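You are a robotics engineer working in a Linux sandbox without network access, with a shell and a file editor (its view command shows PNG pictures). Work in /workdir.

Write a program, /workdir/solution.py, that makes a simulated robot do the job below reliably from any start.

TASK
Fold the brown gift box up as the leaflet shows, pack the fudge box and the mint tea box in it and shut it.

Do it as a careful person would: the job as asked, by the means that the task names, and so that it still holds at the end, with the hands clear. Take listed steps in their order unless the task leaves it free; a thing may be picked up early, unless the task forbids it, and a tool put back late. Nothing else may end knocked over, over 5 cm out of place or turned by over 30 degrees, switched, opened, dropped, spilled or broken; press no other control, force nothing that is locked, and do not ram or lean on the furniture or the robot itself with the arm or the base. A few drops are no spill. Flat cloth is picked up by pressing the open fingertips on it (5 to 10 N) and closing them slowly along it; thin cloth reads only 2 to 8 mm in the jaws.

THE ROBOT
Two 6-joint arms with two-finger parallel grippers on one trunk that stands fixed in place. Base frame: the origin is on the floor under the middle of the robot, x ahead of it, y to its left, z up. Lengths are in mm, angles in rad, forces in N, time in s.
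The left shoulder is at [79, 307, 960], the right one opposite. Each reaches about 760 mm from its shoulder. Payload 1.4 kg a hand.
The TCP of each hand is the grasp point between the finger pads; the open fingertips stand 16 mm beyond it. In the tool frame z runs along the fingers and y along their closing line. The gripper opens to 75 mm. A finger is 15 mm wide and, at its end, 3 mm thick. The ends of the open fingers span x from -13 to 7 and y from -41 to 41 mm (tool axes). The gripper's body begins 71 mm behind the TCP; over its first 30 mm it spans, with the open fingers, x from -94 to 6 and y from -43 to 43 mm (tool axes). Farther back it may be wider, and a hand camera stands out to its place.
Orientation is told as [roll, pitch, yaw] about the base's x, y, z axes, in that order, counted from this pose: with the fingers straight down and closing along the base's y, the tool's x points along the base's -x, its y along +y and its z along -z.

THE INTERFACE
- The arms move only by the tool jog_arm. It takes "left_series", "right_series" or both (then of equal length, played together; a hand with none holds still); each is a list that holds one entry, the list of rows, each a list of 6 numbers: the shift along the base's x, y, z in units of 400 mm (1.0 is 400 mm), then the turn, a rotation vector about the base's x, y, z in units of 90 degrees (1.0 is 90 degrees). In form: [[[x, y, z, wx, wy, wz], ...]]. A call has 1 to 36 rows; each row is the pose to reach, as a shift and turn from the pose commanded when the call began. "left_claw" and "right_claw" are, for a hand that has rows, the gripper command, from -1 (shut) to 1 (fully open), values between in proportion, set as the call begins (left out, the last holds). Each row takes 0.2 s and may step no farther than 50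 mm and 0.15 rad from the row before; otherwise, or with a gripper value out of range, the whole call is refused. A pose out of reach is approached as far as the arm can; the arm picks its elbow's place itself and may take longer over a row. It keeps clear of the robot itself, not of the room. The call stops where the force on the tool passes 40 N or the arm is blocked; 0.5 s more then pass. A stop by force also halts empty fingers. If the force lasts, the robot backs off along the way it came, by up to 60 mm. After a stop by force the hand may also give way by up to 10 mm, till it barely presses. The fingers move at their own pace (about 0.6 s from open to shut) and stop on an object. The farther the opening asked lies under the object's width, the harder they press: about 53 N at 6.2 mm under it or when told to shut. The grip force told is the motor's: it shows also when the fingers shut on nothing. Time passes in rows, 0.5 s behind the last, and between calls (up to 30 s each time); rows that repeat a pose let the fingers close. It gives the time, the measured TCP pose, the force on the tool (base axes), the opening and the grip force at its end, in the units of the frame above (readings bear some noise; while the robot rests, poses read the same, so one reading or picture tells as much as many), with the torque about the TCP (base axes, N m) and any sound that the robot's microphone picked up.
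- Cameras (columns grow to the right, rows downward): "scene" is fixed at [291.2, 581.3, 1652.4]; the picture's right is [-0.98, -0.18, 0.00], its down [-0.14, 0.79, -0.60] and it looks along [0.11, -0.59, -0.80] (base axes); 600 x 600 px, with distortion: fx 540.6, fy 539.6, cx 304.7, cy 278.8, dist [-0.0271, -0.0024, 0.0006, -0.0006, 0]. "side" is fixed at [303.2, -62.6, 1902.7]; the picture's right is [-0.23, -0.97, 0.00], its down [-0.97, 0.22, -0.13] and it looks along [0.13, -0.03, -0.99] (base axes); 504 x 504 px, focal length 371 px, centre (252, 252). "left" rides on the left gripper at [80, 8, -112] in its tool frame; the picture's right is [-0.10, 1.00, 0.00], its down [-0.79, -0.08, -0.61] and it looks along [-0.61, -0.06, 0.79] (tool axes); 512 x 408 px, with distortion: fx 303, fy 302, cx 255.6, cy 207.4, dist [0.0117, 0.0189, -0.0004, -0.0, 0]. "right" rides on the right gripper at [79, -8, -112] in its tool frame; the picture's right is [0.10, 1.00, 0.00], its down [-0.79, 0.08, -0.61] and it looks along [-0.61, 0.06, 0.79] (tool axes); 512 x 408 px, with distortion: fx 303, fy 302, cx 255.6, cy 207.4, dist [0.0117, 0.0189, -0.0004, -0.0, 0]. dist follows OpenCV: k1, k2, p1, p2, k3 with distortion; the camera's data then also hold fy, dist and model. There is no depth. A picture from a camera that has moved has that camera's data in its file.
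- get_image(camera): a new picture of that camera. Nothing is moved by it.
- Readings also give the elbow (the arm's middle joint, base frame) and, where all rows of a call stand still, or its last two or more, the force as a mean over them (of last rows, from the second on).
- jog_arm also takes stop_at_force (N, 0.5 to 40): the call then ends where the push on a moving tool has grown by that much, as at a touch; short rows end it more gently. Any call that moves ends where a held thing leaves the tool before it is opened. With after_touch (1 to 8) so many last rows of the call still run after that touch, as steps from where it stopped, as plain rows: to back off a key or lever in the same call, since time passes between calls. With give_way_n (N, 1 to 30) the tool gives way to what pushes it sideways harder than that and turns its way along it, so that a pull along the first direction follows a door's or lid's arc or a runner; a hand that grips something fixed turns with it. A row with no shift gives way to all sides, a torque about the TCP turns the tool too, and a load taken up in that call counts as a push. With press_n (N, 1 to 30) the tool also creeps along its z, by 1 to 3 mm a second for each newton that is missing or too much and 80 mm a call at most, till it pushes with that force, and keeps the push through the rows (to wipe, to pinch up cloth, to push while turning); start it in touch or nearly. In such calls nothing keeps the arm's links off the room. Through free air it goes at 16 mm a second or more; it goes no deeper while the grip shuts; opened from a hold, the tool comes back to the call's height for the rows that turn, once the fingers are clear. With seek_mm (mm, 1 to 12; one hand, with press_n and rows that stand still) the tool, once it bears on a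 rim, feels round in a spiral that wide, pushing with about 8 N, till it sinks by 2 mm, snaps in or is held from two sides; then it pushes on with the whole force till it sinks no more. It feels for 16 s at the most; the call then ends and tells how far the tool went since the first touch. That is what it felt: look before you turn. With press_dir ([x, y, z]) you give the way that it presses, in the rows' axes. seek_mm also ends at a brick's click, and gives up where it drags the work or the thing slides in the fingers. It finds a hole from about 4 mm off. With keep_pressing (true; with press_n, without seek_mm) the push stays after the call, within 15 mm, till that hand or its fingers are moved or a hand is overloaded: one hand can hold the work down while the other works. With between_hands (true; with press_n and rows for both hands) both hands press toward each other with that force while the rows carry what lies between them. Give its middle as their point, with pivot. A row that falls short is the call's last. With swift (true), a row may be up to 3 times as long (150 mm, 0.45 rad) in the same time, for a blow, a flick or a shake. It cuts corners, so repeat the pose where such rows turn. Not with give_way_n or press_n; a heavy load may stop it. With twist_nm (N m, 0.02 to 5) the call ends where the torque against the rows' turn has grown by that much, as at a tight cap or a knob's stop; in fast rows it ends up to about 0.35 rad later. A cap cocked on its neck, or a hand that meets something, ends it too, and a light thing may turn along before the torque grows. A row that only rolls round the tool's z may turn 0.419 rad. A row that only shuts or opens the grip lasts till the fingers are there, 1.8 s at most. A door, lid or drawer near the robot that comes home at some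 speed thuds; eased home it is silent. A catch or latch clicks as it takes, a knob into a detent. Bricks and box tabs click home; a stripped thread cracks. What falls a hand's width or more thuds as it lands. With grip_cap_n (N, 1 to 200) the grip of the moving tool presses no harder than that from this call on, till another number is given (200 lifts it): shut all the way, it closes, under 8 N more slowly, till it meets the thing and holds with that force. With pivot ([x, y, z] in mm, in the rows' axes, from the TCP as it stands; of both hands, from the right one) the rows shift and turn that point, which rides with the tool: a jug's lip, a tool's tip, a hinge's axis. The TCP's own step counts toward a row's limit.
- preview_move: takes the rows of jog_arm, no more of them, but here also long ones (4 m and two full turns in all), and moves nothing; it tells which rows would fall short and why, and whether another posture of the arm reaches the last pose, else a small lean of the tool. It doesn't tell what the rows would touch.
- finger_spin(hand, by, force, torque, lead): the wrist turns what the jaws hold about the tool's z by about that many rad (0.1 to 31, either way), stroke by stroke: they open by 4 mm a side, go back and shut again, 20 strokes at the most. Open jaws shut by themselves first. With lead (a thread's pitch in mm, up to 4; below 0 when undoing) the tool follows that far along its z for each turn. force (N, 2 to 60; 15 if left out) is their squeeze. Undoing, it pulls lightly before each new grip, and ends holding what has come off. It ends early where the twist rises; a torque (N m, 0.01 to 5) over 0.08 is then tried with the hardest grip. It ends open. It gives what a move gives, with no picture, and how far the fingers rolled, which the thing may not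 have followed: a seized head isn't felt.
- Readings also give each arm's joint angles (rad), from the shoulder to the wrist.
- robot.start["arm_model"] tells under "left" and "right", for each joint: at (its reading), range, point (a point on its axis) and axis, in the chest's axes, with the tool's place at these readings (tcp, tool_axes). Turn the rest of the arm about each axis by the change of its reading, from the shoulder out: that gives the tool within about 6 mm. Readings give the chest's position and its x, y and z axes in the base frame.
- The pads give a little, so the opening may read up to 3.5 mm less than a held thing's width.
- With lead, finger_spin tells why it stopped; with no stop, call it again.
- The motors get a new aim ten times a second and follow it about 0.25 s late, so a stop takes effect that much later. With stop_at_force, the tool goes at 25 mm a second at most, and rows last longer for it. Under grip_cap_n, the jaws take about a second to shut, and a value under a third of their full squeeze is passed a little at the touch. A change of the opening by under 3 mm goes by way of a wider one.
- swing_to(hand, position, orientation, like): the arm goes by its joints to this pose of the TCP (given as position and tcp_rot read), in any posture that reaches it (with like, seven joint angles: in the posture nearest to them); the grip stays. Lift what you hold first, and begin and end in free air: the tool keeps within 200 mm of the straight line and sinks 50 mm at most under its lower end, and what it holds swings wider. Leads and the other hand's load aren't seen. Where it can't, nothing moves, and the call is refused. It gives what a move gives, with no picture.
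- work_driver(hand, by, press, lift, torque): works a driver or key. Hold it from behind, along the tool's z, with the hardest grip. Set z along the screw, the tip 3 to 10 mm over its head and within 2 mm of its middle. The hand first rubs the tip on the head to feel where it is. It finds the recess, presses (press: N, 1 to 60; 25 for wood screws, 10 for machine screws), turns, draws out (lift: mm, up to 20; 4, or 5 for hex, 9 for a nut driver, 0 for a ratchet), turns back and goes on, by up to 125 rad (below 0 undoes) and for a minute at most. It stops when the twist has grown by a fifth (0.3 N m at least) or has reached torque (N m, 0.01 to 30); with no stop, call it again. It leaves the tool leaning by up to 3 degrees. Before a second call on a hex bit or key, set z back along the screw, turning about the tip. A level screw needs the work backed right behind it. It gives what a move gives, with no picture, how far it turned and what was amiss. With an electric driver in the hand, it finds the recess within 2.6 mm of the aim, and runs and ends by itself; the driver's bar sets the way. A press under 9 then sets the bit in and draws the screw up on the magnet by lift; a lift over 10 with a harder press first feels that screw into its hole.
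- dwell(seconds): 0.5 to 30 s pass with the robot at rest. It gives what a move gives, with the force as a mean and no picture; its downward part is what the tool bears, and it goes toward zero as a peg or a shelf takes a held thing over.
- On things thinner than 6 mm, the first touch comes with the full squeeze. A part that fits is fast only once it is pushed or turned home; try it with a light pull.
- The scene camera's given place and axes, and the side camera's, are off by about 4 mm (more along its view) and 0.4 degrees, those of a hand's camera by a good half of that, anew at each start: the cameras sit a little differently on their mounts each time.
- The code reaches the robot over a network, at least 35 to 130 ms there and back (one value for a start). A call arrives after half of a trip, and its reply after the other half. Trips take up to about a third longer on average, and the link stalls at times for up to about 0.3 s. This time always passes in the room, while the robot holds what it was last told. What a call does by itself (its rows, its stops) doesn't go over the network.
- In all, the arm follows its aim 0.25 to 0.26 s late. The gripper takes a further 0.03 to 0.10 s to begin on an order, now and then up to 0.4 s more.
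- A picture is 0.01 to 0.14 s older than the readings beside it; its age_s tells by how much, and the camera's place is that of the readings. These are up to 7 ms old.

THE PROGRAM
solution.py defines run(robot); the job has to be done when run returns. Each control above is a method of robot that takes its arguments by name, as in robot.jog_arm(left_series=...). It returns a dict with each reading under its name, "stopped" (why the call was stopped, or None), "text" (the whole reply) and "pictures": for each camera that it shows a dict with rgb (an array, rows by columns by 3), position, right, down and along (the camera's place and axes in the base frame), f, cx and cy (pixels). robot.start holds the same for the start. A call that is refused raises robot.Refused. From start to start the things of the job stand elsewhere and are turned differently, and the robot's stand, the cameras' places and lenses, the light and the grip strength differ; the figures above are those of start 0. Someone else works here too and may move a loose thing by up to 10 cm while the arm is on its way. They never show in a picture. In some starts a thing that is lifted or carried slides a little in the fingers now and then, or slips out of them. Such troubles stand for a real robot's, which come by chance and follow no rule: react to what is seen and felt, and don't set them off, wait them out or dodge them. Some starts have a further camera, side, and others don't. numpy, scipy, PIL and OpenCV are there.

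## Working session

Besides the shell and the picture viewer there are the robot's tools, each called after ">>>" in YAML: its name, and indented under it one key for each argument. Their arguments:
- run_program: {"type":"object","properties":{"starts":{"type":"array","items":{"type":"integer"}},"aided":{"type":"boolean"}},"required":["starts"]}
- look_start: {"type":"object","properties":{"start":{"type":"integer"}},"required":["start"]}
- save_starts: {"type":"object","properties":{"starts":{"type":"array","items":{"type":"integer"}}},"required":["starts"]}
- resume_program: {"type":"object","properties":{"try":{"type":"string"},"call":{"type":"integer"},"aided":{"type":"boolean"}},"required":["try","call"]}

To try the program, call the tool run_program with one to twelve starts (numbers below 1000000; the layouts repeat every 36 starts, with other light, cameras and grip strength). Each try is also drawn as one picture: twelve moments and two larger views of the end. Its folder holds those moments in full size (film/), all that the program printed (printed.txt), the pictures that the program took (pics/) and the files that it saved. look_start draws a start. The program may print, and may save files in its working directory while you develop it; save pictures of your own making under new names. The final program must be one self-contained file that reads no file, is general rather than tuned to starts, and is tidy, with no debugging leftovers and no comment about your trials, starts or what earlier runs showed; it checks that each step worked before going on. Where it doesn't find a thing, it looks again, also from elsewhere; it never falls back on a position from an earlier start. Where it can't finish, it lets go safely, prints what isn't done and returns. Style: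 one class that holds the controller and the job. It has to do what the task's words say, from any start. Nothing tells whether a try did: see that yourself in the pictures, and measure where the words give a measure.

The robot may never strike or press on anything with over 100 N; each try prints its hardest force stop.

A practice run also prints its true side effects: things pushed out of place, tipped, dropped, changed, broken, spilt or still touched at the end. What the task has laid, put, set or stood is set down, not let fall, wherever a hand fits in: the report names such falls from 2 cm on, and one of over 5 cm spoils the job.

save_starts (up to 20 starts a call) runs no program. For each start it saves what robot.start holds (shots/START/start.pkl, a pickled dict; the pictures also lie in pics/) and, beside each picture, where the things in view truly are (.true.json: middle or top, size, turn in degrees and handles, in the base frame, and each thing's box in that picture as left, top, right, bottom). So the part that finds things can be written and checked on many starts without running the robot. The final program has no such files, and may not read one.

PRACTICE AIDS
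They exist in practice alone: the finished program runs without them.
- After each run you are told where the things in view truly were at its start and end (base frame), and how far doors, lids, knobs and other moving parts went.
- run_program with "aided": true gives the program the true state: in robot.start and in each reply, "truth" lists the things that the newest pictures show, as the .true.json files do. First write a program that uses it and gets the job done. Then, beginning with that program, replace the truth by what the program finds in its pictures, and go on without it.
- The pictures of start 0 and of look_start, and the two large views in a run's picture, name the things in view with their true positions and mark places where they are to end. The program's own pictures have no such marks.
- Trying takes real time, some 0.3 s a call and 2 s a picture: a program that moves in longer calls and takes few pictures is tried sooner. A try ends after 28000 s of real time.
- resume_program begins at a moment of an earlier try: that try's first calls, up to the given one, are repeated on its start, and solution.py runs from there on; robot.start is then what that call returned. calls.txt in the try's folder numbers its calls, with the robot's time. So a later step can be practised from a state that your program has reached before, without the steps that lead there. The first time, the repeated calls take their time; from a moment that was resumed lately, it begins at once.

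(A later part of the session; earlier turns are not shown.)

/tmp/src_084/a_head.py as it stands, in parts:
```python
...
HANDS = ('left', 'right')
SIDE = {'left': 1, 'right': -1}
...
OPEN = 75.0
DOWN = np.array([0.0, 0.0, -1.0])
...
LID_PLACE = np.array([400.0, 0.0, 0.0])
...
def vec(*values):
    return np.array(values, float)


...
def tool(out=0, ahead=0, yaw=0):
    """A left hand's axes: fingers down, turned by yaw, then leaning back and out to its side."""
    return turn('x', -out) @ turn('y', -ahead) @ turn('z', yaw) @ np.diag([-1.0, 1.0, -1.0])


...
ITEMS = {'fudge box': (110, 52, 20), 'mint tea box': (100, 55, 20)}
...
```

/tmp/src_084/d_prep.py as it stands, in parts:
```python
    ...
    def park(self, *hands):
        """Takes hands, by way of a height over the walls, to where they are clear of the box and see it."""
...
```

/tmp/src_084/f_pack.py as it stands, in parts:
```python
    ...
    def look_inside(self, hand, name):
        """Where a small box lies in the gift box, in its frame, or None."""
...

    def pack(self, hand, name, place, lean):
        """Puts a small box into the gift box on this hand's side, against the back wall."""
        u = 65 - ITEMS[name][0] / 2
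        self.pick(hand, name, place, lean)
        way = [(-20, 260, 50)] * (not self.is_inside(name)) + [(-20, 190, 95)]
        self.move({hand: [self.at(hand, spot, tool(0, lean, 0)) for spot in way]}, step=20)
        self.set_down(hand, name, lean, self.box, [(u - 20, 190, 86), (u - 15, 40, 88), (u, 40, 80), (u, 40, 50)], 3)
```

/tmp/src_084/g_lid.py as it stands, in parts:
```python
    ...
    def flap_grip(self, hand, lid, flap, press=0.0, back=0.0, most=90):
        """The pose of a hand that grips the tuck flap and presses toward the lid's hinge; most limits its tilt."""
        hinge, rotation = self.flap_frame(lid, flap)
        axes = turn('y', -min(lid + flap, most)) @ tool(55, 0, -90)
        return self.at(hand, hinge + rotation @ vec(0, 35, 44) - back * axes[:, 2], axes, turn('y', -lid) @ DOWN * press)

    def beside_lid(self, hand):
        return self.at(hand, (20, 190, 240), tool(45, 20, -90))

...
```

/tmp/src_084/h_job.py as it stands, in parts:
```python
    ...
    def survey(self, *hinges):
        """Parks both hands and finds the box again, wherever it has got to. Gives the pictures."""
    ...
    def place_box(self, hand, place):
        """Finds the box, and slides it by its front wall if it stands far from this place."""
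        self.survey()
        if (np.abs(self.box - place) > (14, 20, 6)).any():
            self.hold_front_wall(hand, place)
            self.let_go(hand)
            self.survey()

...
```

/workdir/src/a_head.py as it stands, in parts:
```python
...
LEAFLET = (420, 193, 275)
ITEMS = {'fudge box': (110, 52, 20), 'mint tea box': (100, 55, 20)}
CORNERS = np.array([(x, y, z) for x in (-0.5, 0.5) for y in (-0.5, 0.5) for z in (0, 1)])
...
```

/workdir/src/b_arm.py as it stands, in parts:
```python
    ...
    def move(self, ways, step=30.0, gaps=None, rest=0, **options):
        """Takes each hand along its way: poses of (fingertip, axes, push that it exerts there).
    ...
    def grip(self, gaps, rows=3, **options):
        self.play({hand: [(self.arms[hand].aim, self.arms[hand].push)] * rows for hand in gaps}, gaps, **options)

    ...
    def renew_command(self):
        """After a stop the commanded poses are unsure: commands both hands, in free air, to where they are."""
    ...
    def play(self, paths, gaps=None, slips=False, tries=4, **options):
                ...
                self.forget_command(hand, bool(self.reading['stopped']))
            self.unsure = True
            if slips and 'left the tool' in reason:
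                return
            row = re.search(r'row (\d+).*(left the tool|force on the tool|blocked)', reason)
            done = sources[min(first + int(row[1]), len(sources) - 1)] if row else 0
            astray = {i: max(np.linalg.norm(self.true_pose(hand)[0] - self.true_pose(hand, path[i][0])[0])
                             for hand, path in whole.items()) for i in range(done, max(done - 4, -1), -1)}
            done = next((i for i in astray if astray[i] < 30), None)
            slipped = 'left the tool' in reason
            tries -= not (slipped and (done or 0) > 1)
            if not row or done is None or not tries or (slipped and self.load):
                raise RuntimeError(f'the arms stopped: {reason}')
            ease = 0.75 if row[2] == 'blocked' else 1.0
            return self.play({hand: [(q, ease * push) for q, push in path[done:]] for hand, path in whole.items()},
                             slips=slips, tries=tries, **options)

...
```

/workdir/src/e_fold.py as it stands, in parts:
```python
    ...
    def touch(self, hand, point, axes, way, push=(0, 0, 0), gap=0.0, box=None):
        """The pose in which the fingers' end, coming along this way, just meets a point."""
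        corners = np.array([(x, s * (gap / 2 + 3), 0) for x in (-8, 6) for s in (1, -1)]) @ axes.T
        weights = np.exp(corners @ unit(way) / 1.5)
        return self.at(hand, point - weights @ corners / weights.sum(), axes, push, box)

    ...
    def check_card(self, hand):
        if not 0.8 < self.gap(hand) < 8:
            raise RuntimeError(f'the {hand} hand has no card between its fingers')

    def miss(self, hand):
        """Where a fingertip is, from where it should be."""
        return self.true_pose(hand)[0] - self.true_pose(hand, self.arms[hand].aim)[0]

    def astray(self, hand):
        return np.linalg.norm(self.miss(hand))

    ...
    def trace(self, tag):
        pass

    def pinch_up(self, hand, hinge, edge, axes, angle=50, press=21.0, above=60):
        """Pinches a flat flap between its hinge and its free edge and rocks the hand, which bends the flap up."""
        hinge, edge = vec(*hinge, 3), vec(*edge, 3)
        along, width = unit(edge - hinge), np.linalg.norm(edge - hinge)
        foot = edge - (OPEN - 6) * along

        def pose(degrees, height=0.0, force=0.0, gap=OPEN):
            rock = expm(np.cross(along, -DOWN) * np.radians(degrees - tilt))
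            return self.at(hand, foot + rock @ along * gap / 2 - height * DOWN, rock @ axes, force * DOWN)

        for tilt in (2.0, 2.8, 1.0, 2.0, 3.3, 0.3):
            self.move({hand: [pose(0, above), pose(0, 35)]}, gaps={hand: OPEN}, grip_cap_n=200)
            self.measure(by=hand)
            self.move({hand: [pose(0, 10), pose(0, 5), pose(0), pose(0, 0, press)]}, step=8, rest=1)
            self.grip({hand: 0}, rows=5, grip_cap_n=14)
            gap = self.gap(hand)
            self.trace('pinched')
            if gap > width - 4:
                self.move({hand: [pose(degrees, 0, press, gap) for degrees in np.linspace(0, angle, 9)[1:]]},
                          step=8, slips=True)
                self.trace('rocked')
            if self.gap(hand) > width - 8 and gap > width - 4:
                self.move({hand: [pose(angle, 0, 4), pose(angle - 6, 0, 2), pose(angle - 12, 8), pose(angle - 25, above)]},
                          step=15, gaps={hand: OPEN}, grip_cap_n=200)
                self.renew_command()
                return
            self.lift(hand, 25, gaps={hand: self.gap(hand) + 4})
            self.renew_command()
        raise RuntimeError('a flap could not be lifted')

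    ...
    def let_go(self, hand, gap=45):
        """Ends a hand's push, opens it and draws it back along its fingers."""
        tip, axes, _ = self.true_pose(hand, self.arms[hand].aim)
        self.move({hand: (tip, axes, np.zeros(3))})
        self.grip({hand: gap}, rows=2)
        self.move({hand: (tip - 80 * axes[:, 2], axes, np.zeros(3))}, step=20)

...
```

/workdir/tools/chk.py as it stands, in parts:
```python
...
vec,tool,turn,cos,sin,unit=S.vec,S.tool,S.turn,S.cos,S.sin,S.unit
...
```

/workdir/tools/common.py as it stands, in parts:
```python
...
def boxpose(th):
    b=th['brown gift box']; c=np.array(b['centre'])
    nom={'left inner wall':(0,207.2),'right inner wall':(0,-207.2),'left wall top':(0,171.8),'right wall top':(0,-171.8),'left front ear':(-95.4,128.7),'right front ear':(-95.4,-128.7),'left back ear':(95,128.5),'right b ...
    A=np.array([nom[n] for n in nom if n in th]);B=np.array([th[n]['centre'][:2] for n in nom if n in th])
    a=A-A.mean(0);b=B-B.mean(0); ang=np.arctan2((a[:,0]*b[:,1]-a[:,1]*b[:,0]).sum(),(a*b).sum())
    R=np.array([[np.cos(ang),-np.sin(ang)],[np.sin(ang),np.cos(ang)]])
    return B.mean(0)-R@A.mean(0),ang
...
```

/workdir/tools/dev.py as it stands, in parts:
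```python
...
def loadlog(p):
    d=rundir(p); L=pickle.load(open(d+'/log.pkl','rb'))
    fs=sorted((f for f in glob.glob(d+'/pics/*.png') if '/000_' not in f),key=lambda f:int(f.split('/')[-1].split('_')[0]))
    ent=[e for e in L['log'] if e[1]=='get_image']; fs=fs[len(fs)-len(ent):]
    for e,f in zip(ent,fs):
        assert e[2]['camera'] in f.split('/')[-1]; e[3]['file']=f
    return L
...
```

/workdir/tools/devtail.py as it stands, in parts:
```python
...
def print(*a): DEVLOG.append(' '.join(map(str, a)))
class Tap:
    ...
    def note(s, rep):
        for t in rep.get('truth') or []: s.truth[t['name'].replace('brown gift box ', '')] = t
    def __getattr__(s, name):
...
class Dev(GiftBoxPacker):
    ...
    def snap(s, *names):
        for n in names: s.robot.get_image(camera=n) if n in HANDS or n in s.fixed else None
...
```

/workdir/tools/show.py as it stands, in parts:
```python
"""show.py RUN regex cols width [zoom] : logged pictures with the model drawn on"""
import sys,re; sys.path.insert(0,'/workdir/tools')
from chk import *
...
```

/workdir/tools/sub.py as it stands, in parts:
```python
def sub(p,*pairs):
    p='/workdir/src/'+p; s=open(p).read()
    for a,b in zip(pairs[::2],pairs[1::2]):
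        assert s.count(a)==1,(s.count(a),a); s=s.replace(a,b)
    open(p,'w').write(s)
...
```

```bash
cd /workdir && python3 - <<'EOF'
import sys; sys.path.insert(0,'/workdir/tools')
from chk import *
L=loadlog('085_start57')
for n,name,kw,rep,st in L['log']:
    if 466<=n<=566:
        T={t['name'].replace('brown gift box ',''):t for t in rep.get('truth') or []}
        b,m,f=T.get('brown gift box'),T.get('mint tea box'),T.get('fudge box')
        if b and m:
            R=turn('z',b['yaw']+90); print(n,name,b['centre'],b['yaw']+90,b['tilt'],'tea',(np.array(m['centre'])-b['centre'])@R,m['yaw'],'fudge',f and (np.array(f['centre'])-b['centre'])@R)
EOF
python3 tools/show.py 085_start57 '^(47[1-5]|48[4-7])_' 4 480
```

```text
466 jog_arm [405.0, 2.0, 741.0] -2.0 0 tea [ 11.5 -41.6  12. ] -3.0 fudge [ 3.6 41.1 12. ]
467 get_image [405.0, 2.0, 741.0] -2.0 0 tea [ 11.5 -41.6  12. ] -3.0 fudge [ 3.6 41.1 12. ]
468 get_image [405.0, 2.0, 741.0] -2.0 0 tea [ 11.5 -41.6  12. ] -3.0 fudge [ 3.6 41.1 12. ]
469 get_image [405.0, 2.0, 741.0] -2.0 0 tea [ 11.5 -41.6  12. ] -3.0 fudge [ 3.6 41.1 12. ]
470 get_image [405.0, 2.0, 741.0] -2.0 0 tea [ 11.5 -41.6  12. ] -3.0 fudge [ 3.6 41.1 12. ]
471 jog_arm [405.0, 2.0, 741.0] -2.0 0 tea [ 11.5 -41.6  12. ] -3.0 fudge [ 3.6 41.1 12. ]
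472 get_image [405.0, 2.0, 741.0] -2.0 0 tea [ 11.5 -41.6  12. ] -3.0 fudge [ 3.6 41.1 12. ]
473 get_image [405.0, 2.0, 741.0] -2.0 0 tea [ 11.5 -41.6  12. ] -3.0 fudge [ 3.6 41.1 12. ]
474 get_image [405.0, 2.0, 741.0] -2.0 0 tea [ 11.5 -41.6  12. ] -3.0 fudge [ 3.6 41.1 12. ]
475 get_image [405.0, 2.0, 741.0] -2.0 0 tea [ 11.5 -41.6  12. ] -3.0 fudge [ 3.6 41.1 12. ]
476 jog_arm [405.0, 2.0, 741.0] -2.0 0 tea [ 11.5 -41.6  12. ] -3.0 fudge [ 3.6 41.1 12. ]
477 jog_arm [405.0, 2.0, 741.0] -2.0 0 tea [ 11.5 -41.6  12. ] -3.0 fudge [ 3.6 41.1 12. ]
478 jog_arm [401.0, -1.0, 742.0] -6.0 0 tea [  7.6 -43.4  11. ] -7.0 fudge [ 3.7 41.6 11. ]
479 jog_arm [398.0, -2.0, 741.0] -2.0 0 tea [  7.5 -42.8  12. ] -3.0 fudge [ 2.5 42.1 12. ]
480 jog_arm [398.0, -2.0, 742.0] -1.0 0 tea [  7.7 -42.9  11. ] -2.0 fudge [ 4.3 42.1 11. ]
481 jog_arm [399.0, -2.0, 741.0] -1.0 0 tea [  6.7 -42.9  12. ] -2.0 fudge [ 3.3 42.1 12. ]
482 jog_arm [399.0, -2.0, 741.0] -1.0 0 tea [  6.7 -42.9  12. ] -2.0 fudge [ 3.3 42.1 12. ]
483 jog_arm [399.0, -2.0, 741.0] -1.0 0 tea [  6.7 -42.9  12. ] -2.0 fudge [ 3.3 42.1 12. ]
484 get_image [399.0, -2.0, 741.0] -1.0 0 tea [  6.7 -42.9  12. ] -2.0 fudge [ 3.3 42.1 12. ]
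485 get_image [399.0, -2.0, 741.0] -1.0 0 tea [  6.7 -42.9  12. ] -2.0 fudge [ 3.3 42.1 12. ]
486 get_image [399.0, -2.0, 741.0] -1.0 0 tea [  6.7 -42.9  12. ] -2.0 fudge [ 3.3 42.1 12. ]
487 get_image [399.0, -2.0, 741.0] -1.0 0 tea [  6.7 -42.9  12. ] -2.0 fudge [ 3.3 42.1 12. ]
488 jog_arm [399.0, -2.0, 741.0] -1.0 0 tea [  6.7 -42.9  12. ] -2.0 fudge [ 3.3 42.1 12. ]
489 jog_arm [399.0, -2.0, 741.0] -1.0 0 tea [  6.7 -42.9  12. ] -2.0 fudge [ 3.3 42.1 12. ]
490 jog_arm [392.0, 8.0, 743.0] -8.0 1 tea [ -9.3 -34.6  12. ] -14.0 fudge [ 6.6 39.3 11. ]
491 jog_arm [392.0, 8.0, 742.0] -8.0 0 tea [-10.4 -33.8  11. ] -14.0 fudge [ 5.6 39.2 11. ]
492 jog_arm [392.0, 8.0, 742.0] -8.0 0 tea [-10.4 -33.8  11. ] -14.0 fudge [ 5.6 39.2 11. ]
493 jog_arm [392.0, 9.0, 742.0] -9.0 0 tea [ -9.7 -34.9  11. ] -14.0 fudge [ 5.1 38.3 11. ]
494 jog_arm [392.0, 9.0, 742.0] -9.0 0 tea [ -9.8 -34.   11. ] -14.0 fudge [ 5.1 38.3 11. ]
495 dwell [392.0, 9.0, 742.0] -9.0 0 tea [ -9.8 -34.   11. ] -14.0 fudge [ 5.1 38.3 11. ]
496 jog_arm [392.0, 9.0, 742.0] -9.0 0 tea [ -9.8 -34.   11. ] -14.0 fudge [ 4.9 39.3 11. ]
497 jog_arm [392.0, 9.0, 742.0] -9.0 0 tea [ -9.8 -34.   11. ] -14.0 fudge [ 4.9 39.3 11. ]
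498 jog_arm [392.0, 9.0, 742.0] -9.0 0 tea [ -9.8 -34.   11. ] -14.0 fudge [ 4.9 39.3 11. ]
499 jog_arm [392.0, 9.0, 741.0] -9.0 0 tea [ -9.8 -34.   12. ] -14.0 fudge [ 4.9 39.3 12. ]
500 jog_arm [392.0, 9.0, 741.0] -9.0 0 tea [ -9.8 -34.   12. ] -14.0 fudge [ 4.9 39.3 12. ]
501 jog_arm [392.0, 9.0, 741.0] -9.0 0 tea [ -9.8 -34.   12. ] -14.0 fudge [ 4.9 39.3 12. ]
502 get_image [392.0, 9.0, 741.0] -9.0 0 tea [ -9.8 -34.   12. ] -14.0 fudge [ 4.9 39.3 12. ]
503 get_image [392.0, 9.0, 741.0] -9.0 0 tea [ -9.8 -34.   12. ] -14.0 fudge [ 4.9 39.3 12. ]
504 get_image [392.0, 9.0, 741.0] -9.0 0 tea [ -9.8 -34.   12. ] -14.0 fudge [ 4.9 39.3 12. ]
505 get_image [392.0, 9.0, 741.0] -9.0 0 tea [ -9.8 -34.   12. ] -14.0 fudge [ 4.9 39.3 12. ]
506 jog_arm [392.0, 9.0, 741.0] -9.0 0 tea [ -9.8 -34.   12. ] -14.0 fudge [ 4.9 39.3 12. ]
507 get_image [392.0, 9.0, 741.0] -9.0 0 tea [ -9.8 -34.   12. ] -14.0 fudge [ 4.9 39.3 12. ]
508 get_image [392.0, 9.0, 741.0] -9.0 0 tea [ -9.8 -34.   12. ] -14.0 fudge [ 4.9 39.3 12. ]
509 get_image [392.0, 9.0, 741.0] -9.0 0 tea [ -9.8 -34.   12. ] -14.0 fudge [ 4.9 39.3 12. ]
510 get_image [392.0, 9.0, 741.0] -9.0 0 tea [ -9.8 -34.   12. ] -14.0 fudge [ 4.9 39.3 12. ]
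511 jog_arm [392.0, 9.0, 741.0] -9.0 0 tea [ -9.8 -34.   12. ] -14.0 fudge [ 4.9 39.3 12. ]
512 jog_arm [392.0, 9.0, 741.0] -9.0 0 tea [ -9.8 -34.   12. ] -14.0 fudge [ 4.9 39.3 12. ]
513 jog_arm [388.0, 10.0, 742.0] -7.0 0 tea [ -9.9 -34.5  11. ] -13.0 fudge [ 6.4 38.1 11. ]
514 jog_arm [394.0, 2.0, 741.0] -2.0 0 tea [ -9.8 -34.4  12. ] -8.0 fudge [ 5.7 38.2 12. ]
515 jog_arm [395.0, 2.0, 742.0] -1.0 0 tea [-10.4 -34.2  11. ] -7.0 fudge [ 6.3 39.1 11. ]
516 jog_arm [395.0, 2.0, 741.0] -1.0 0 tea [-10.4 -34.2  12. ] -7.0 fudge [ 6.3 39.1 12. ]
517 jog_arm [395.0, 2.0, 741.0] -1.0 0 tea [-10.4 -34.2  12. ] -7.0 fudge [ 6.3 39.1 12. ]
518 jog_arm [395.0, 2.0, 741.0] -1.0 0 tea [-10.4 -34.2  12. ] -7.0 fudge [ 6.3 39.1 12. ]
519 get_image [395.0, 2.0, 741.0] -1.0 0 tea [-10.4 -34.2  12. ] -7.0 fudge [ 6.3 39.1 12. ]
520 get_image [395.0, 2.0, 741.0] -1.0 0 tea [-10.4 -34.2  12. ] -7.0 fudge [ 6.3 39.1 12. ]
521 get_image [395.0, 2.0, 741.0] -1.0 0 tea [-10.4 -34.2  12. ] -7.0 fudge [ 6.3 39.1 12. ]
522 get_image [395.0, 2.0, 741.0] -1.0 0 tea [-10.4 -34.2  12. ] -7.0 fudge [ 6.3 39.1 12. ]
523 jog_arm [395.0, 2.0, 741.0] -1.0 0 tea [-10.4 -34.2  12. ] -7.0 fudge [ 6.3 39.1 12. ]
524 jog_arm [395.0, 2.0, 741.0] -1.0 0 tea [-10.4 -34.2  12. ] -7.0 fudge [ 6.3 39.1 12. ]
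525 jog_arm [394.0, 3.0, 742.0] -2.0 0 tea [ -9.8 -34.4  11. ] -8.0 fudge [ 5.7 38.2 11. ]
526 jog_arm [394.0, 3.0, 742.0] -2.0 0 tea [ -9.8 -34.4  11. ] -8.0 fudge [ 5.7 38.2 11. ]
527 jog_arm [392.0, 2.0, 744.0] -1.0 3 tea [ -9.4 -34.2  12. ] -7.0 fudge [ 6.3 39.1 11. ]
528 jog_arm [392.0, 2.0, 741.0] -1.0 0 tea [ -9.4 -34.2  12. ] -6.0 fudge [ 6.3 38.1 12. ]
529 jog_arm [392.0, 2.0, 741.0] -1.0 0 tea [ -9.4 -34.2  12. ] -6.0 fudge [ 6.3 38.1 12. ]
530 jog_arm [392.0, 2.0, 741.0] -1.0 0 tea [ -9.4 -34.2  12. ] -6.0 fudge [ 6.3 38.1 12. ]
531 jog_arm [392.0, 2.0, 741.0] -1.0 0 tea [ -9.4 -34.2  12. ] -6.0 fudge [ 6.3 38.1 12. ]
532 jog_arm [393.0, 2.0, 742.0] -1.0 0 tea [-10.4 -34.2  11. ] -6.0 fudge [ 5.3 38.1 11. ]
533 jog_arm [393.0, 2.0, 742.0] -1.0 0 tea [-10.4 -34.2  11. ] -6.0 fudge [ 5.3 38.1 11. ]
534 jog_arm [394.0, 1.0, 741.0] 0.0 0 tea [-10. -34.  12.] -6.0 fudge [ 6. 39. 12.]
535 jog_arm [394.0, 1.0, 741.0] 0.0 0 tea [-10. -34.  12.] -6.0 fudge [ 6. 39. 12.]
536 jog_arm [394.0, 1.0, 741.0] 0.0 0 tea [-10. -34.  12.] -6.0 fudge [ 6. 39. 12.]
537 jog_arm [394.0, 1.0, 741.0] 0.0 0 tea [-10. -34.  12.] -6.0 fudge [ 6. 39. 12.]
538 jog_arm [394.0, 1.0, 741.0] 0.0 0 tea [-10. -34.  12.] -6.0 fudge [ 6. 39. 12.]
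539 jog_arm [394.0, 1.0, 741.0] 0.0 0 tea [-10. -34.  12.] -6.0 fudge [ 6. 39. 12.]
540 jog_arm [394.0, 1.0, 741.0] 0.0 0 tea [-10. -34.  12.] -6.0 fudge [ 6. 39. 12.]
541 jog_arm [394.0, 1.0, 741.0] 0.0 0 tea [-10. -34.  12.] -6.0 fudge [ 6. 39. 12.]
542 jog_arm [394.0, 1.0, 741.0] 0.0 0 tea [-10. -34.  12.] -6.0 fudge [ 6. 39. 12.]
543 jog_arm [394.0, 1.0, 741.0] 0.0 0 tea [-10. -34.  12.] -6.0 fudge [ 6. 39. 12.]
544 jog_arm [394.0, 1.0, 741.0] 0.0 0 tea [-10. -34.  12.] -6.0 fudge [ 6. 39. 12.]
545 jog_arm [394.0, 1.0, 741.0] 0.0 0 tea [-10. -34.  12.] -6.0 fudge [ 6. 39. 12.]
546 jog_arm [392.0, 2.0, 741.0] 0.0 0 tea [-10. -34.  12.] -6.0 fudge [ 7. 39. 12.]
547 jog_arm [392.0, 3.0, 741.0] -1.0 0 tea [-10.4 -34.2  12. ] -7.0 fudge [ 5.3 40.1 12. ]
548 jog_arm [391.0, 6.0, 741.0] -1.0 0 tea [-10.4 -34.2  12. ] -7.0 fudge [ 6.3 40.1 12. ]
549 jog_arm [392.0, 6.0, 741.0] -1.0 0 tea [ -9.4 -34.2  12. ] -7.0 fudge [ 6.3 41.1 12. ]
550 jog_arm [406.0, 2.0, 741.0] -1.0 0 tea [-10.4 -35.2  12. ] -7.0 fudge [ 5.3 40.1 12. ]
551 jog_arm [407.0, 1.0, 741.0] -2.0 0 tea [ -9.8 -34.4  12. ] -7.0 fudge [ 4.6 41.2 12. ]
552 jog_arm [407.0, 1.0, 741.0] -2.0 0 tea [ -9.8 -34.4  12. ] -7.0 fudge [ 4.6 41.2 12. ]
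553 jog_arm [406.0, 1.0, 741.0] -2.0 0 tea [ -8.8 -34.3  12. ] -7.0 fudge [ 4.6 41.2 12. ]
554 jog_arm [406.0, 1.0, 741.0] -2.0 0 tea [ -8.8 -34.3  12. ] -7.0 fudge [ 4.6 41.2 12. ]
555 jog_arm [406.0, 1.0, 741.0] -2.0 0 tea [ -8.8 -34.3  12. ] -7.0 fudge [ 4.6 41.2 12. ]
556 dwell [406.0, 1.0, 741.0] -2.0 0 tea [ -8.8 -34.3  12. ] -7.0 fudge [ 4.6 41.2 12. ]
557 jog_arm [406.0, 1.0, 741.0] -2.0 0 tea [ -8.8 -34.3  12. ] -7.0 fudge [ 4.6 41.2 12. ]
558 jog_arm [406.0, 1.0, 741.0] -2.0 0 tea [ -8.8 -34.3  12. ] -7.0 fudge [ 4.6 41.2 12. ]
559 dwell [406.0, 1.0, 741.0] -2.0 0 tea [ -8.8 -34.3  12. ] -7.0 fudge [ 4.6 41.2 12. ]
560 jog_arm [406.0, 1.0, 741.0] -2.0 0 tea [ -8.8 -34.3  12. ] -7.0 fudge [ 4.6 41.2 12. ]
561 swing_to [406.0, 1.0, 741.0] -2.0 0 tea [ -8.8 -34.3  12. ] -7.0 fudge [ 4.6 41.2 12. ]
562 swing_to [406.0, 1.0, 741.0] -2.0 0 tea [ -8.8 -34.3  12. ] -7.0 fudge [ 4.6 41.2 12. ]
563 get_image [406.0, 1.0, 741.0] -2.0 0 tea [ -8.8 -34.3  12. ] -7.0 fudge [ 4.6 41.2 12. ]
564 get_image [406.0, 1.0, 741.0] -2.0 0 tea [ -8.8 -34.3  12. ] -7.0 fudge [ 4.6 41.2 12. ]
565 get_image [406.0, 1.0, 741.0] -2.0 0 tea [ -8.8 -34.3  12. ] -7.0 fudge [ 4.6 41.2 12. ]
566 get_image [406.0, 1.0, 741.0] -2.0 0 tea [ -8.8 -34.3  12. ] -7.0 fudge None
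085_start57 8
```

View /workdir/v/a.png

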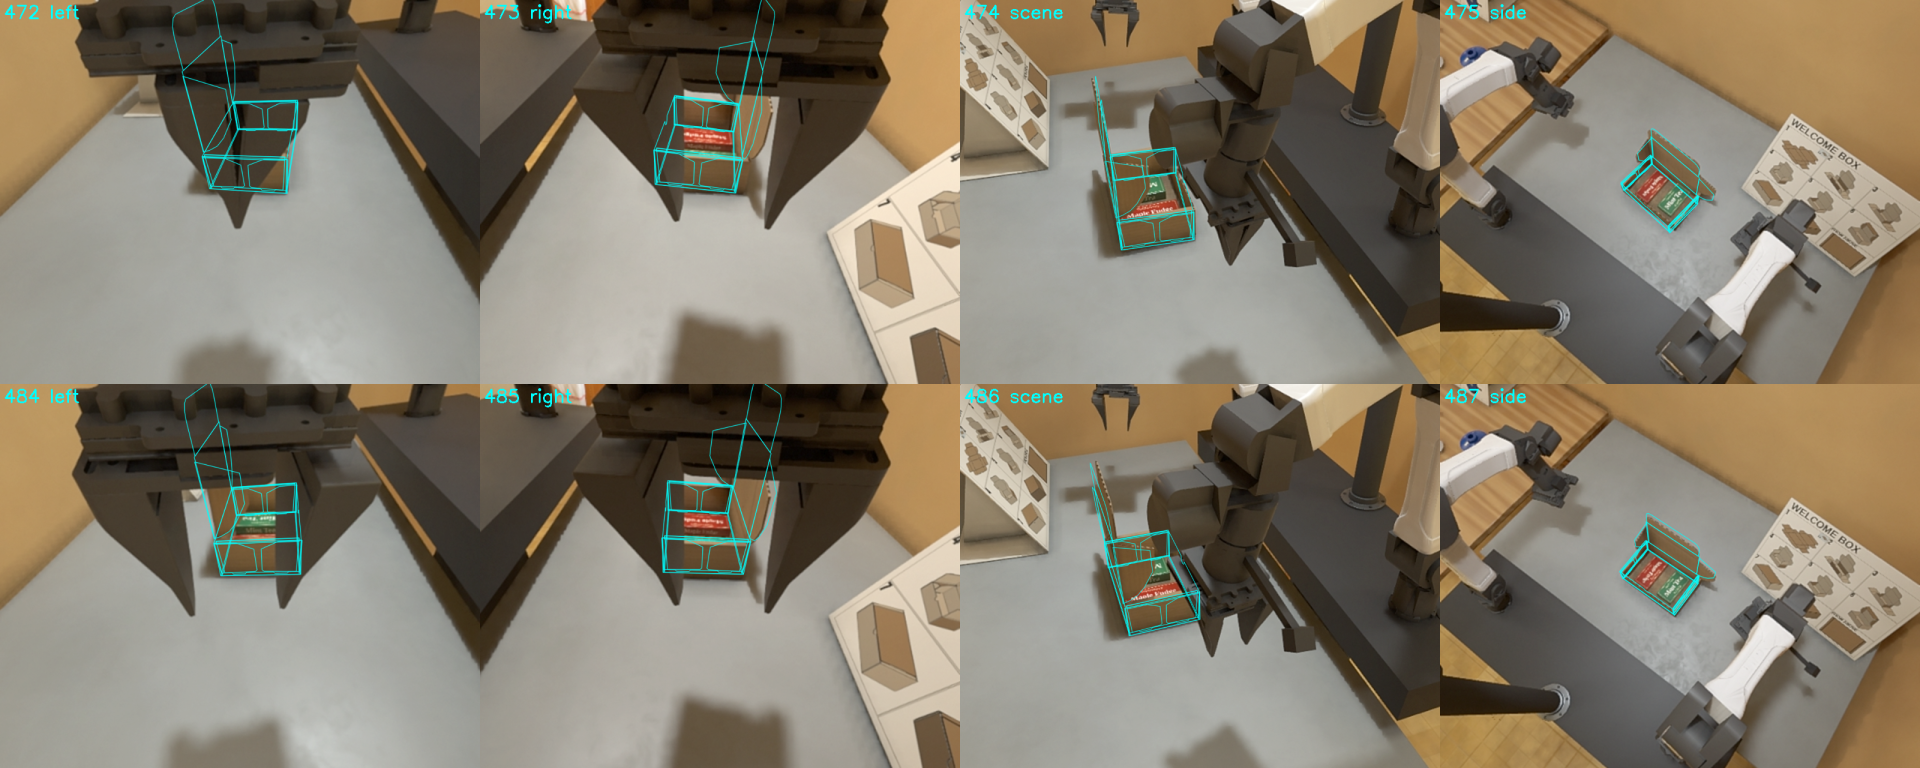

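```bash
cd /workdir && cat > /tmp/i1.py <<'EOF'
import sys,os; sys.path.insert(0,'/workdir/tools')
from chk import *
for d in sorted(glob.glob('/workdir/runs/0[678]*')):
    if not os.path.exists(d+'/log.pkl'): continue
    L=pickle.load(open(d+'/log.pkl','rb')); M=L.get('marks',{})
    prev={}; out=[]; first={}; last={}
    for n,name,kw,rep,st in L['log']:
        T={t['name'].replace('brown gift box ',''):t for t in rep.get('truth') or []}
        b=T.get('brown gift box')
        if not b or 'left lid wing' not in T and 'lid' not in T: continue
        for k,l in (('fudge box',55),('mint tea box',50)):
            m=T.get(k)
            if not m: continue
            p=(np.array(m['centre'])-b['centre'])@turn('z',b['yaw']+90)
            if abs(p[0])<40 and abs(p[1])<70 and p[2]<13.5:
                first.setdefault(k,p[0]-l); last[k]=p[0]-l
                if k in prev and abs(p[0]-prev[k])>3.9: out.append(f'#{n} {k[0]}{p[0]-prev[k]:+.0f}')
                prev[k]=p[0]
    if len(first)==2: print(os.path.basename(d),*[f'{k[0]} {first[k]:.0f}>{last[k]:.0f}' for k in first],out)
EOF
python3 /tmp/i1.py
```

```text
060_start14 f -48>-48 m -38>-38 []
061_start14 f -48>-48 m -38>-39 []
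062_start14 f -48>-50 m -38>-42 []
063_start14 f -48>-49 m -38>-40 []
064_start14 f -48>-49 m -38>-38 []
065_start14 f -48>-48 m -38>-39 []
066_start14 f -48>-62 m -38>-47 ['#506 f-18', '#508 f+5', '#508 m-7']
067_start14 f -48>-50 m -38>-39 []
068_start14 f -48>-49 m -38>-39 []
069_start14 f -48>-48 m -38>-39 []
070_start14 f -48>-48 m -38>-39 []
071_start1 f -48>-50 m -41>-40 []
071_start2 f -48>-49 m -41>-40 []
071_start4 f -48>-49 m -38>-38 []
071_start6 f -47>-48 m -42>-42 []
071_start7 f -48>-49 m -37>-39 []
071_start8 f -48>-49 m -37>-41 []
072_start14 f -48>-54 m -38>-43 ['#440 f-10', '#440 m-7']
073_start14 f -48>-50 m -38>-40 []
074_start14 f -48>-52 m -38>-42 ['#444 m-5']
075_start14 f -48>-48 m -38>-39 []
076_start1 f -48>-49 m -40>-40 []
076_start12 f -48>-53 m -37>-40 []
076_start23 f -48>-49 m -38>-39 []
076_start3 f -48>-51 m -43>-44 []
076_start9 f -50>-50 m -40>-41 []
077_start14 f -48>-48 m -38>-39 []
078_start14 f -48>-48 m -38>-38 []
079_start0 f -55>-55 m -42>-44 []
079_start12 f -49>-50 m -37>-38 []
079_start18 f -48>-50 m -37>-39 []
079_start19 f -48>-48 m -46>-45 []
079_start23 f -48>-48 m -43>-41 []
079_start28 f -53>-54 m -44>-43 []
079_start32 f -47>-48 m -41>-41 []
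079_start5 f -48>-49 m -38>-39 []
080_start14 f -48>-49 m -38>-40 []
081_start10 f -47>-48 m -38>-39 []
081_start13 f -48>-49 m -43>-44 []
081_start16 f -51>-60 m -37>-41 []
081_start2 f -48>-53 m -38>-39 []
081_start24 f -47>-56 m -37>-40 []
081_start27 f -48>-49 m -39>-38 []
081_start7 f -48>-48 m -40>-41 []
082_start14 f -48>-49 m -38>-39 []
083_start11 f -48>-50 m -39>-39 []
083_start15 f -48>-49 m -37>-38 []
083_start16 f -47>-49 m -38>-38 []
083_start17 f -47>-48 m -38>-40 []
083_start20 f -48>-49 m -38>-40 []
083_start24 f -48>-49 m -39>-40 []
083_start28 f -47>-49 m -38>-39 []
083_start4 f -48>-49 m -38>-40 []
084_start44 f -48>-48 m -37>-38 []
084_start57 f -49>-50 m -39>-38 []
084_start61 f -49>-51 m -38>-40 []
084_start62 f -48>-50 m -38>-39 []
084_start66 f -49>-52 m -38>-50 ['#456 m-12']
084_start67 f -48>-50 m -38>-39 []
084_start69 f -48>-47 m -38>-39 []
084_start70 f -48>-51 m -38>-39 []
084_start71 f -48>-48 m -38>-38 []
085_start36 f -47>-48 m -38>-39 []
085_start38 f -54>-56 m -38>-39 []
085_start39 f -49>-49 m -37>-39 []
085_start41 f -48>-50 m -41>-42 []
085_start57 f -50>-50 m -39>-59 ['#490 m-16']
085_start59 f -50>-50 m -40>-40 []
085_start65 f -48>-49 m -38>-38 []
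085_start66 f -48>-49 m -38>-39 []
085_start69 f -48>-48 m -39>-39 []
```

```bash
cd /workdir && cat tools/build.py; ls src exp; cat src/z_*.py; cat exp/lid.py
```

```text
"""build.py EXPERIMENT [RUN_DIR_PREFIX MARK]... -> solution.py (dev)"""
import sys,glob,pickle,zlib,base64,os
src=''.join(open(f).read() for f in sorted(glob.glob('/workdir/src/[a-y]_*.py')))
res={}
for run,mark in zip(sys.argv[2::2],sys.argv[3::2]):
    d=f'/workdir/runs/{run}'
    if not os.path.isdir(d): d=sorted(glob.glob(d+'*'))[0]
    m=pickle.load(open(d+'/log.pkl','rb'))['marks'][mark]
    t=pickle.loads(m[1])['reading']['time_s']
    res[t]=base64.b64encode(zlib.compress(pickle.dumps(m))).decode(); print('resume',d.split('/')[-1],'call',m[0],'t',t)
out=src+open('/workdir/tools/devtail.py').read()+f'\nRESUME = {res!r}\n'+open(f'/workdir/exp/{sys.argv[1]}.py').read()
compile(out,'s','exec'); open('/workdir/solution.py','w').write(out)
exp:
all.py
c1.py
e1.py
e2.py
e3.py
e4.py
e5.py
f1.py
f2.py
f3.py
f4.py
f5.py
g1.py
g2.py
g3.py
g4.py
h1.py
h2.py
h3.py
h4.py
h5.py
i1.py
i2.py
i3.py
j1.py
j2.py
k1.py
l1.py
l2.py
l3.py
l4.py
lib0.py
lib1.py
lid.py
lidr.py
on.py
p1.py
t.py

src:
a_head.py
b_arm.py
c_eye.py
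d_prep.py
e_fold.py
f_pack.py
g_lid.py
h_job.py
def experiment(g):
    global MAX_FAILS
    MAX_FAILS = 1
    Dev.only = 'lid|tuck|back wall'; Dev.fine = 0
    g.angles.update({'lid': 0, 'tuck flap': 0})
    g.let_go('left')
    g.run_from(16)cat: 'src/z_*.py': No such file or directory
```

```bash
cd /workdir && cat tools/devtail.py; cat exp/all.py; cat tools/final.py
```

```text
# ======== development harness
import pickle, base64, traceback, zlib
np.set_printoptions(suppress=True, precision=1, linewidth=200)
import builtins
DEVLOG = []
def print(*a): DEVLOG.append(' '.join(map(str, a)))
class Tap:
    def __init__(s, robot, n=0):
        s.r = robot; s.Refused = robot.Refused; s.start = robot.start; s.n = n; s.log = []; s.truth = {}; s.note(robot.start); s.job = None
    def note(s, rep):
        for t in rep.get('truth') or []: s.truth[t['name'].replace('brown gift box ', '')] = t
    def __getattr__(s, name):
        def call(**kw):
            rep = getattr(s.r, name)(**kw); s.n += 1; s.note(rep)
            slim = dict(rep); slim['pictures'] = {k: {a: b for a, b in p.items() if a != 'rgb'} for k, p in (rep.get('pictures') or {}).items()}
            s.log.append((s.n, name, kw, slim, s.job.state() if name == 'get_image' else None))
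            if name != 'get_image':
                extra = [l for l in rep['text'].split('\n') if l.strip() and not any(k in l for k in ('time_s', '_position', 'tcp_rot', 'ft_force', '_moment', 'finger_gap', 'gripper_force', 'joint angles', '_elbow', 'joints allow', 'chest ', 'stops so far', 'mean', 'head pan'))]
                if extra: print(f'   #{s.n} NOTE', str(extra)[:300])
            return rep
        return call
def short(n): return ''.join(w[0].upper() if w in HANDS else w[:2] for w in n.split())
class Dev(GiftBoxPacker):
    failures = 0; load = None; marks = {}; unsure = False; clicks = 0; fine = 0; only = ''
    def state(s): return pickle.dumps({k: v for k, v in s.__dict__.items() if k not in ('robot', 'reading', 'views', 'troubles')} | {'reading': {k: v for k, v in s.reading.items() if k not in ('pictures', 'truth', 'arm_model')}})
    def mark(s, name):
        s.marks[name] = (s.robot.n, s.state(), dict(s.robot.truth)); print(f'== {name} call {s.robot.n} t={s.reading["time_s"]:.0f}', s.true())
    def true(s):
        T = s.robot.truth; b = T.get('brown gift box')
        return ' '.join(f"{short(n)}={t['now']:.{s.fine}f}" for n, t in sorted(T.items()) if 'now' in t and abs(t['now']) > 1.5 and re.search(s.only, n)) + (f" box{[int(x) for x in b['centre']]}{b['yaw'] + 90:.0f}/{b['tilt']}" if b else '')
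    def say(s, tag='', hands=HANDS):
        out = []
        for h in hands:
            tip, R, _ = s.true_pose(h); t2, R2, _ = s.true_pose(h, s.arms[h].aim); m = turn('z', -s.box[2]) * vec(1, SIDE[h], 1)[:, None]
            out.append(f"{h[0].upper()}{s.place_of(h).round().astype(int)} e{(m @ (tip - t2)).round().astype(int)} a{np.degrees(np.linalg.norm(logm(R @ R2.T))):.0f} F{(m @ s.reading[h + '_ft_force']).round().astype(int)} g{s.gap(h):.1f}")
        print(f'#{s.robot.n}', tag, ' '.join(out), '|', s.true())
    def trace(s, tag): s.say(tag, [h for h in HANDS if s.arms[h].push[2] > -10 and s.place_of(h)[1] < 290] or HANDS)
    def measure(s, *hinges, **kw):
        b = s.box.copy(); sup = GiftBoxPacker.measure(s, *hinges, **kw)
        print(f'#{s.robot.n} EST {sup:.2f} {s.box} d{s.box - b}', ' '.join(f'{short(n)}={s.angles[n]:.0f}' for n in hinges), '|', s.true()); return sup
    est = measure
    def shows(s, views, name, instead):
        v = GiftBoxPacker.shows(s, views, name, instead); t = s.robot.truth.get(name, {}).get('now')
        print(f'#{s.robot.n} SHOWS {name} {v:.2f} true {t}')
        if t is not None and (v < (0.4 if name == 'lid' else -0.45)) != (abs(t - instead) < abs(t - s.angles[name])): SUMMARY.append(f'(shows {short(name)} {v:.2f} true {t:.0f})')
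        return v if t is None or not TRUTH_CHECKS else 1.0 if abs(t - instead) > abs(t - s.angles[name]) else -1.0
    def items_true(s): return ' '.join(f"{n[0]}{[int(x) for x in t['centre']]}{t['yaw']:.0f}/{t['tilt']}" for n in ITEMS for t in [s.robot.truth.get(n)] if t)
    def attempt(s, what, step, *a):
        def logged(*a):
            try: step(*a)
            except Exception as e:
                where = '<'.join([f.name for f in traceback.extract_tb(e.__traceback__) if f.name not in ('logged', 'move', 'play')][::-1][:3])
                SUMMARY.append(f'[{s.index} #{s.robot.n} {where}: {str(e)[:90]}]'); s.say('FAIL ' + where); s.fails += 1
                if s.fails >= MAX_FAILS: raise SystemError('enough')
                raise
        s.index = [st[0] for st in s.steps()].index(what); s.mark(str(s.index)); print('   ', what, s.items_true())
        return GiftBoxPacker.attempt(s, what, logged, *a)
    fails = 0
    def run_from(s, first, last=99):
        for st in s.steps()[first:last]:
            if not s.attempt(*st): return SUMMARY.append('GAVE UP')
        s.mark('end'); SUMMARY.append('DONE')
    def snap(s, *names):
        for n in names: s.robot.get_image(camera=n) if n in HANDS or n in s.fixed else None
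SUMMARY = []; VERBOSE = False; TRUTH_CHECKS = False; MAX_FAILS = 5
def run(robot):
    if RESUME:
        n, st, T = pickle.loads(zlib.decompress(base64.b64decode(RESUME[min(RESUME, key=lambda t: abs(t - robot.start['time_s']))])))
        g = Dev.__new__(Dev); g.__dict__.update(pickle.loads(st)); g.robot = Tap(robot, n); g.robot.truth = T | g.robot.truth
    else:
        g = Dev(Tap(robot))
    g.robot.job = g; g.troubles = RuntimeError, ValueError, IndexError, cv2.error, robot.Refused
    for a in g.arms.values(): a.__dict__.setdefault('rise', 0.0); a.__dict__.setdefault('bears', np.zeros(3))
    try: experiment(g)
    except Exception as e: print(traceback.format_exc()[-700:]); g.say('died'); SUMMARY.append('DIED ' + repr(e)[:80])
    finally:
        open('dev.txt', 'w').write('\n'.join(DEVLOG)); builtins.print('\n'.join(DEVLOG) if VERBOSE else ' '.join(SUMMARY))
        pickle.dump(dict(log=g.robot.log, marks=g.marks, end=g.state()), open('log.pkl', 'wb'))
def experiment(g):
    g.run_from(0)
"""final.py -> the clean solution.py"""
import glob,re,ast
src=''.join(open(f).read() for f in sorted(glob.glob('/workdir/src/[a-y]_*.py')))
src=src.replace("    def trace(self, tag):\n        pass\n\n","")
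src=re.sub(r"^ +self\.trace\(.*\)\n","",src,flags=re.M)
src=src.replace("self.items[name], fit = self.fit_item(name, view, lambda x: self.item_corners(name, x, 3)","self.items[name], _ = self.fit_item(name, view, lambda x: self.item_corners(name, x, 3)")
src=re.sub(r"([^\n])\n(    # -{20})",r"\1\n\n\2",src)
src+="\n\ndef run(robot):\n    GiftBoxPacker(robot).run()\n"
assert 'trace' not in src
tree=ast.parse(src); open('/workdir/solution.py','w').write(src)
words=re.findall(r'\w+',src)
for node in ast.walk(tree):
    if isinstance(node,ast.FunctionDef):
        if words.count(node.name)==1 and node.name!='__init__': print('unused function',node.name)
        names=[n for n in ast.walk(node) if isinstance(n,ast.Name)]
        loads={n.id for n in names if isinstance(n.ctx,ast.Load)}
        for x in {n.id for n in names if isinstance(n.ctx,ast.Store)}|{a.arg for a in node.args.args}:
            if x not in loads and x not in('_','self'): print('unused name',node.name,x)
for node in tree.body:
    if isinstance(node,ast.Assign):
        for n in ast.walk(node.targets[0]):
            if isinstance(n,ast.Name) and words.count(n.id)==1: print('unused constant',n.id)
print(src.count('\n'),'lines, longest',max(map(len,src.split('\n'))),', over 125:',sum(len(l)>125 for l in src.split('\n')))
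```

```bash
cd /workdir && grep -h " shut [LR]" runs/08[1-5]*/dev.txt | sed -E 's/.*(R\[[^]]*\] e\[[^]]*\]).*(li=[0-9]+).*/\1 \2/' | sort | awk '{printf "%s; ", $0}'; cat > /tmp/ed.py <<'EOF'
import sys; sys.path.insert(0,'/workdir/tools')
from sub import *
sub('b_arm.py',
'''            done = next((i for i in astray if astray[i] < 30), None)
            slipped = 'left the tool' in reason
            tries -= not (slipped and (done or 0) > 1)
            if not row or done is None or not tries or (slipped and self.load):
''','''            done = min(astray, key=lambda i: max(astray[i], 30))
            slipped = 'left the tool' in reason
            tries -= not (slipped and done > 1)
            if not row or astray[done] > 55 or not tries or (slipped and self.load):
''')
sub('h_job.py',
'''        self.renew_command()
        box, angles = self.box, dict(self.angles)
''','''        self.renew_command()
        if min(map(self.gap, HANDS)) < OPEN - 5:
            self.grip(dict.fromkeys(HANDS, OPEN), rows=2)
        box, angles = self.box, dict(self.angles)
''')
sub('e_fold.py',
'''    def miss(self, hand):''','''    def grip_card(self, hand):
        """Shuts a hand on a wall or a flap, slowly, so that the box is not jerked into line with the fingers."""
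        self.grip({hand: 12}, rows=1)
        self.grip({hand: 0}, rows=3, grip_cap_n=5)
        self.trace('soft')
        self.grip({hand: 0}, rows=1, grip_cap_n=200)
        self.check_card(hand)

    def miss(self, hand):''')
sub('f_pack.py',
'''    def pack(self, hand, name, place, lean):''','''    def push_back(self, hand, name):
        """Strokes a packed box toward the back wall if it has slid to where the tuck flap has to go."""
        def pose(u, height=23.0, push=(0, 0, 0)):
            return self.touch(hand, vec(u, SIDE[hand] * corners[:, 1].mean(), height), tool(22, 12, -90), DOWN, push)

        for _ in range(3):
            corners = self.look_inside(hand, name)
            if corners is None or corners[:, 0].min() > -54:
                break
            self.move({hand: [pose(-30, 110), pose(-30, 35)]}, gaps={hand: 0})
            self.move({hand: [pose(-30), pose(-30, push=3 * DOWN), pose(-14, push=(1.5, 0, -3))]}, step=4, rest=1)
            self.trace('stroked')
            self.move({hand: [pose(-14), pose(-14, 110)]}, step=15)
            self.survey()
        self.park(hand)

    def pack(self, hand, name, place, lean):''')
EOF
python3 /tmp/ed.py; cat > exp/pb.py <<'EOF'
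def rel(g):
    g.snap('scene'); T=g.robot.truth; b=T['brown gift box']
    print('   REL',[(n[0],((np.array(T[n]['centre'])-b['centre'])@turn('z',b['yaw']+90)).round(),T[n]['yaw']-b['yaw']-90) for n in ITEMS], b['centre'], b['yaw']+90)
def experiment(g):
    Dev.only = 'lid|tuck|back wall'; Dev.fine = 0
    g.angles.update({'lid': 0, 'tuck flap': 0})
    g.let_go('left')
    g.place_box('left', LID_PLACE); rel(g)
    for hand,name in zip(HANDS,ITEMS):
        def pose(u, height=23.0, push=(0, 0, 0)): return g.touch(hand, vec(u, 40, height), tool(22, 12, -90), DOWN, push)
        g.move({hand: [pose(-18, 110), pose(-18, 35)]}, gaps={hand: 0})
        g.move({hand: [pose(-18), pose(-18, push=3 * DOWN), pose(-38, push=(-1.5, 0, -3))]}, step=4, rest=1)
        g.trace('forward'); g.move({hand: [pose(-38), pose(-38, 110)]}, step=15); g.survey(); rel(g)
        g.push_back(hand,name); rel(g)
    for soft in (0,1):
        for err in (7,-7):
            g.survey(); g.box[2]+=err; hand='left'; a=(-2,0); rel(g)
            g.move({hand: [g.beside_lid(hand), g.flap_grip(hand, *a, 0, 75)]}, gaps={hand: OPEN})
            g.move({hand: g.flap_grip(hand, *a)}, step=15); t=g.reading['time_s']
            if soft: g.grip_card(hand)
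            else: g.grip({hand: 0}, rows=4)
            g.trace(f'gripped soft {soft} {g.reading["time_s"]-t:.1f} s {g.reading["left_gripper_force"]}'); rel(g); g.let_go(hand)
EOF
python3 tools/build.py pb 047_start14 wings
```

```text
R[-16  41  85] e[18 -9 15] li=82; R[-29  56  73] e[5 5 2] li=91; R[-30  51  73] e[4 0 2] li=91; R[-31  57  72] e[3 6 1] li=91; R[-32  53  72] e[3 2 1] li=91; R[-32  54  71] e[2 3 0] li=91; R[-33  52  72] e[1 2 1] li=91; R[-33  56  71] e[1 5 0] li=93; R[-33  56  72] e[2 5 1] li=91; R[-33  56  72] e[2 5 1] li=91; R[-33  56  73] e[2 5 2] li=91; R[-33  57  69] e[ 1  6 -2] li=91; R[-33  58  70] e[1 7 0] li=91; R[-33  58  71] e[1 7 0] li=91; R[-34  55  72] e[0 4 1] li=91; R[-34  55  72] e[0 4 1] li=91; R[-34  57  68] e[ 0  6 -2] li=91; R[-34  58  70] e[ 0  7 -1] li=91; R[-35  53  71] e[-1  2  0] li=91; R[-35  56  71] e[-1  5  1] li=91; R[-36  54  72] e[-2  3  2] li=91; R[-36  56  71] e[-2  5  1] li=91; R[-37  57  71] e[-2  6  0] li=91; R[-37  58  69] e[-3  7 -2] li=91; R[-37  58  71] e[-2  7  0] li=91; R[-38  53  72] e[-3  2  1] li=91; R[-38  57  70] e[-4  7  0] li=91; R[-38  57  72] e[-4  7  1] li=91; R[-39  51  73] e[-5  0  2] li=91; R[-41  58  66] e[-7  7 -4] li=91; resume 047_start14 call 421 t 707.9
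```

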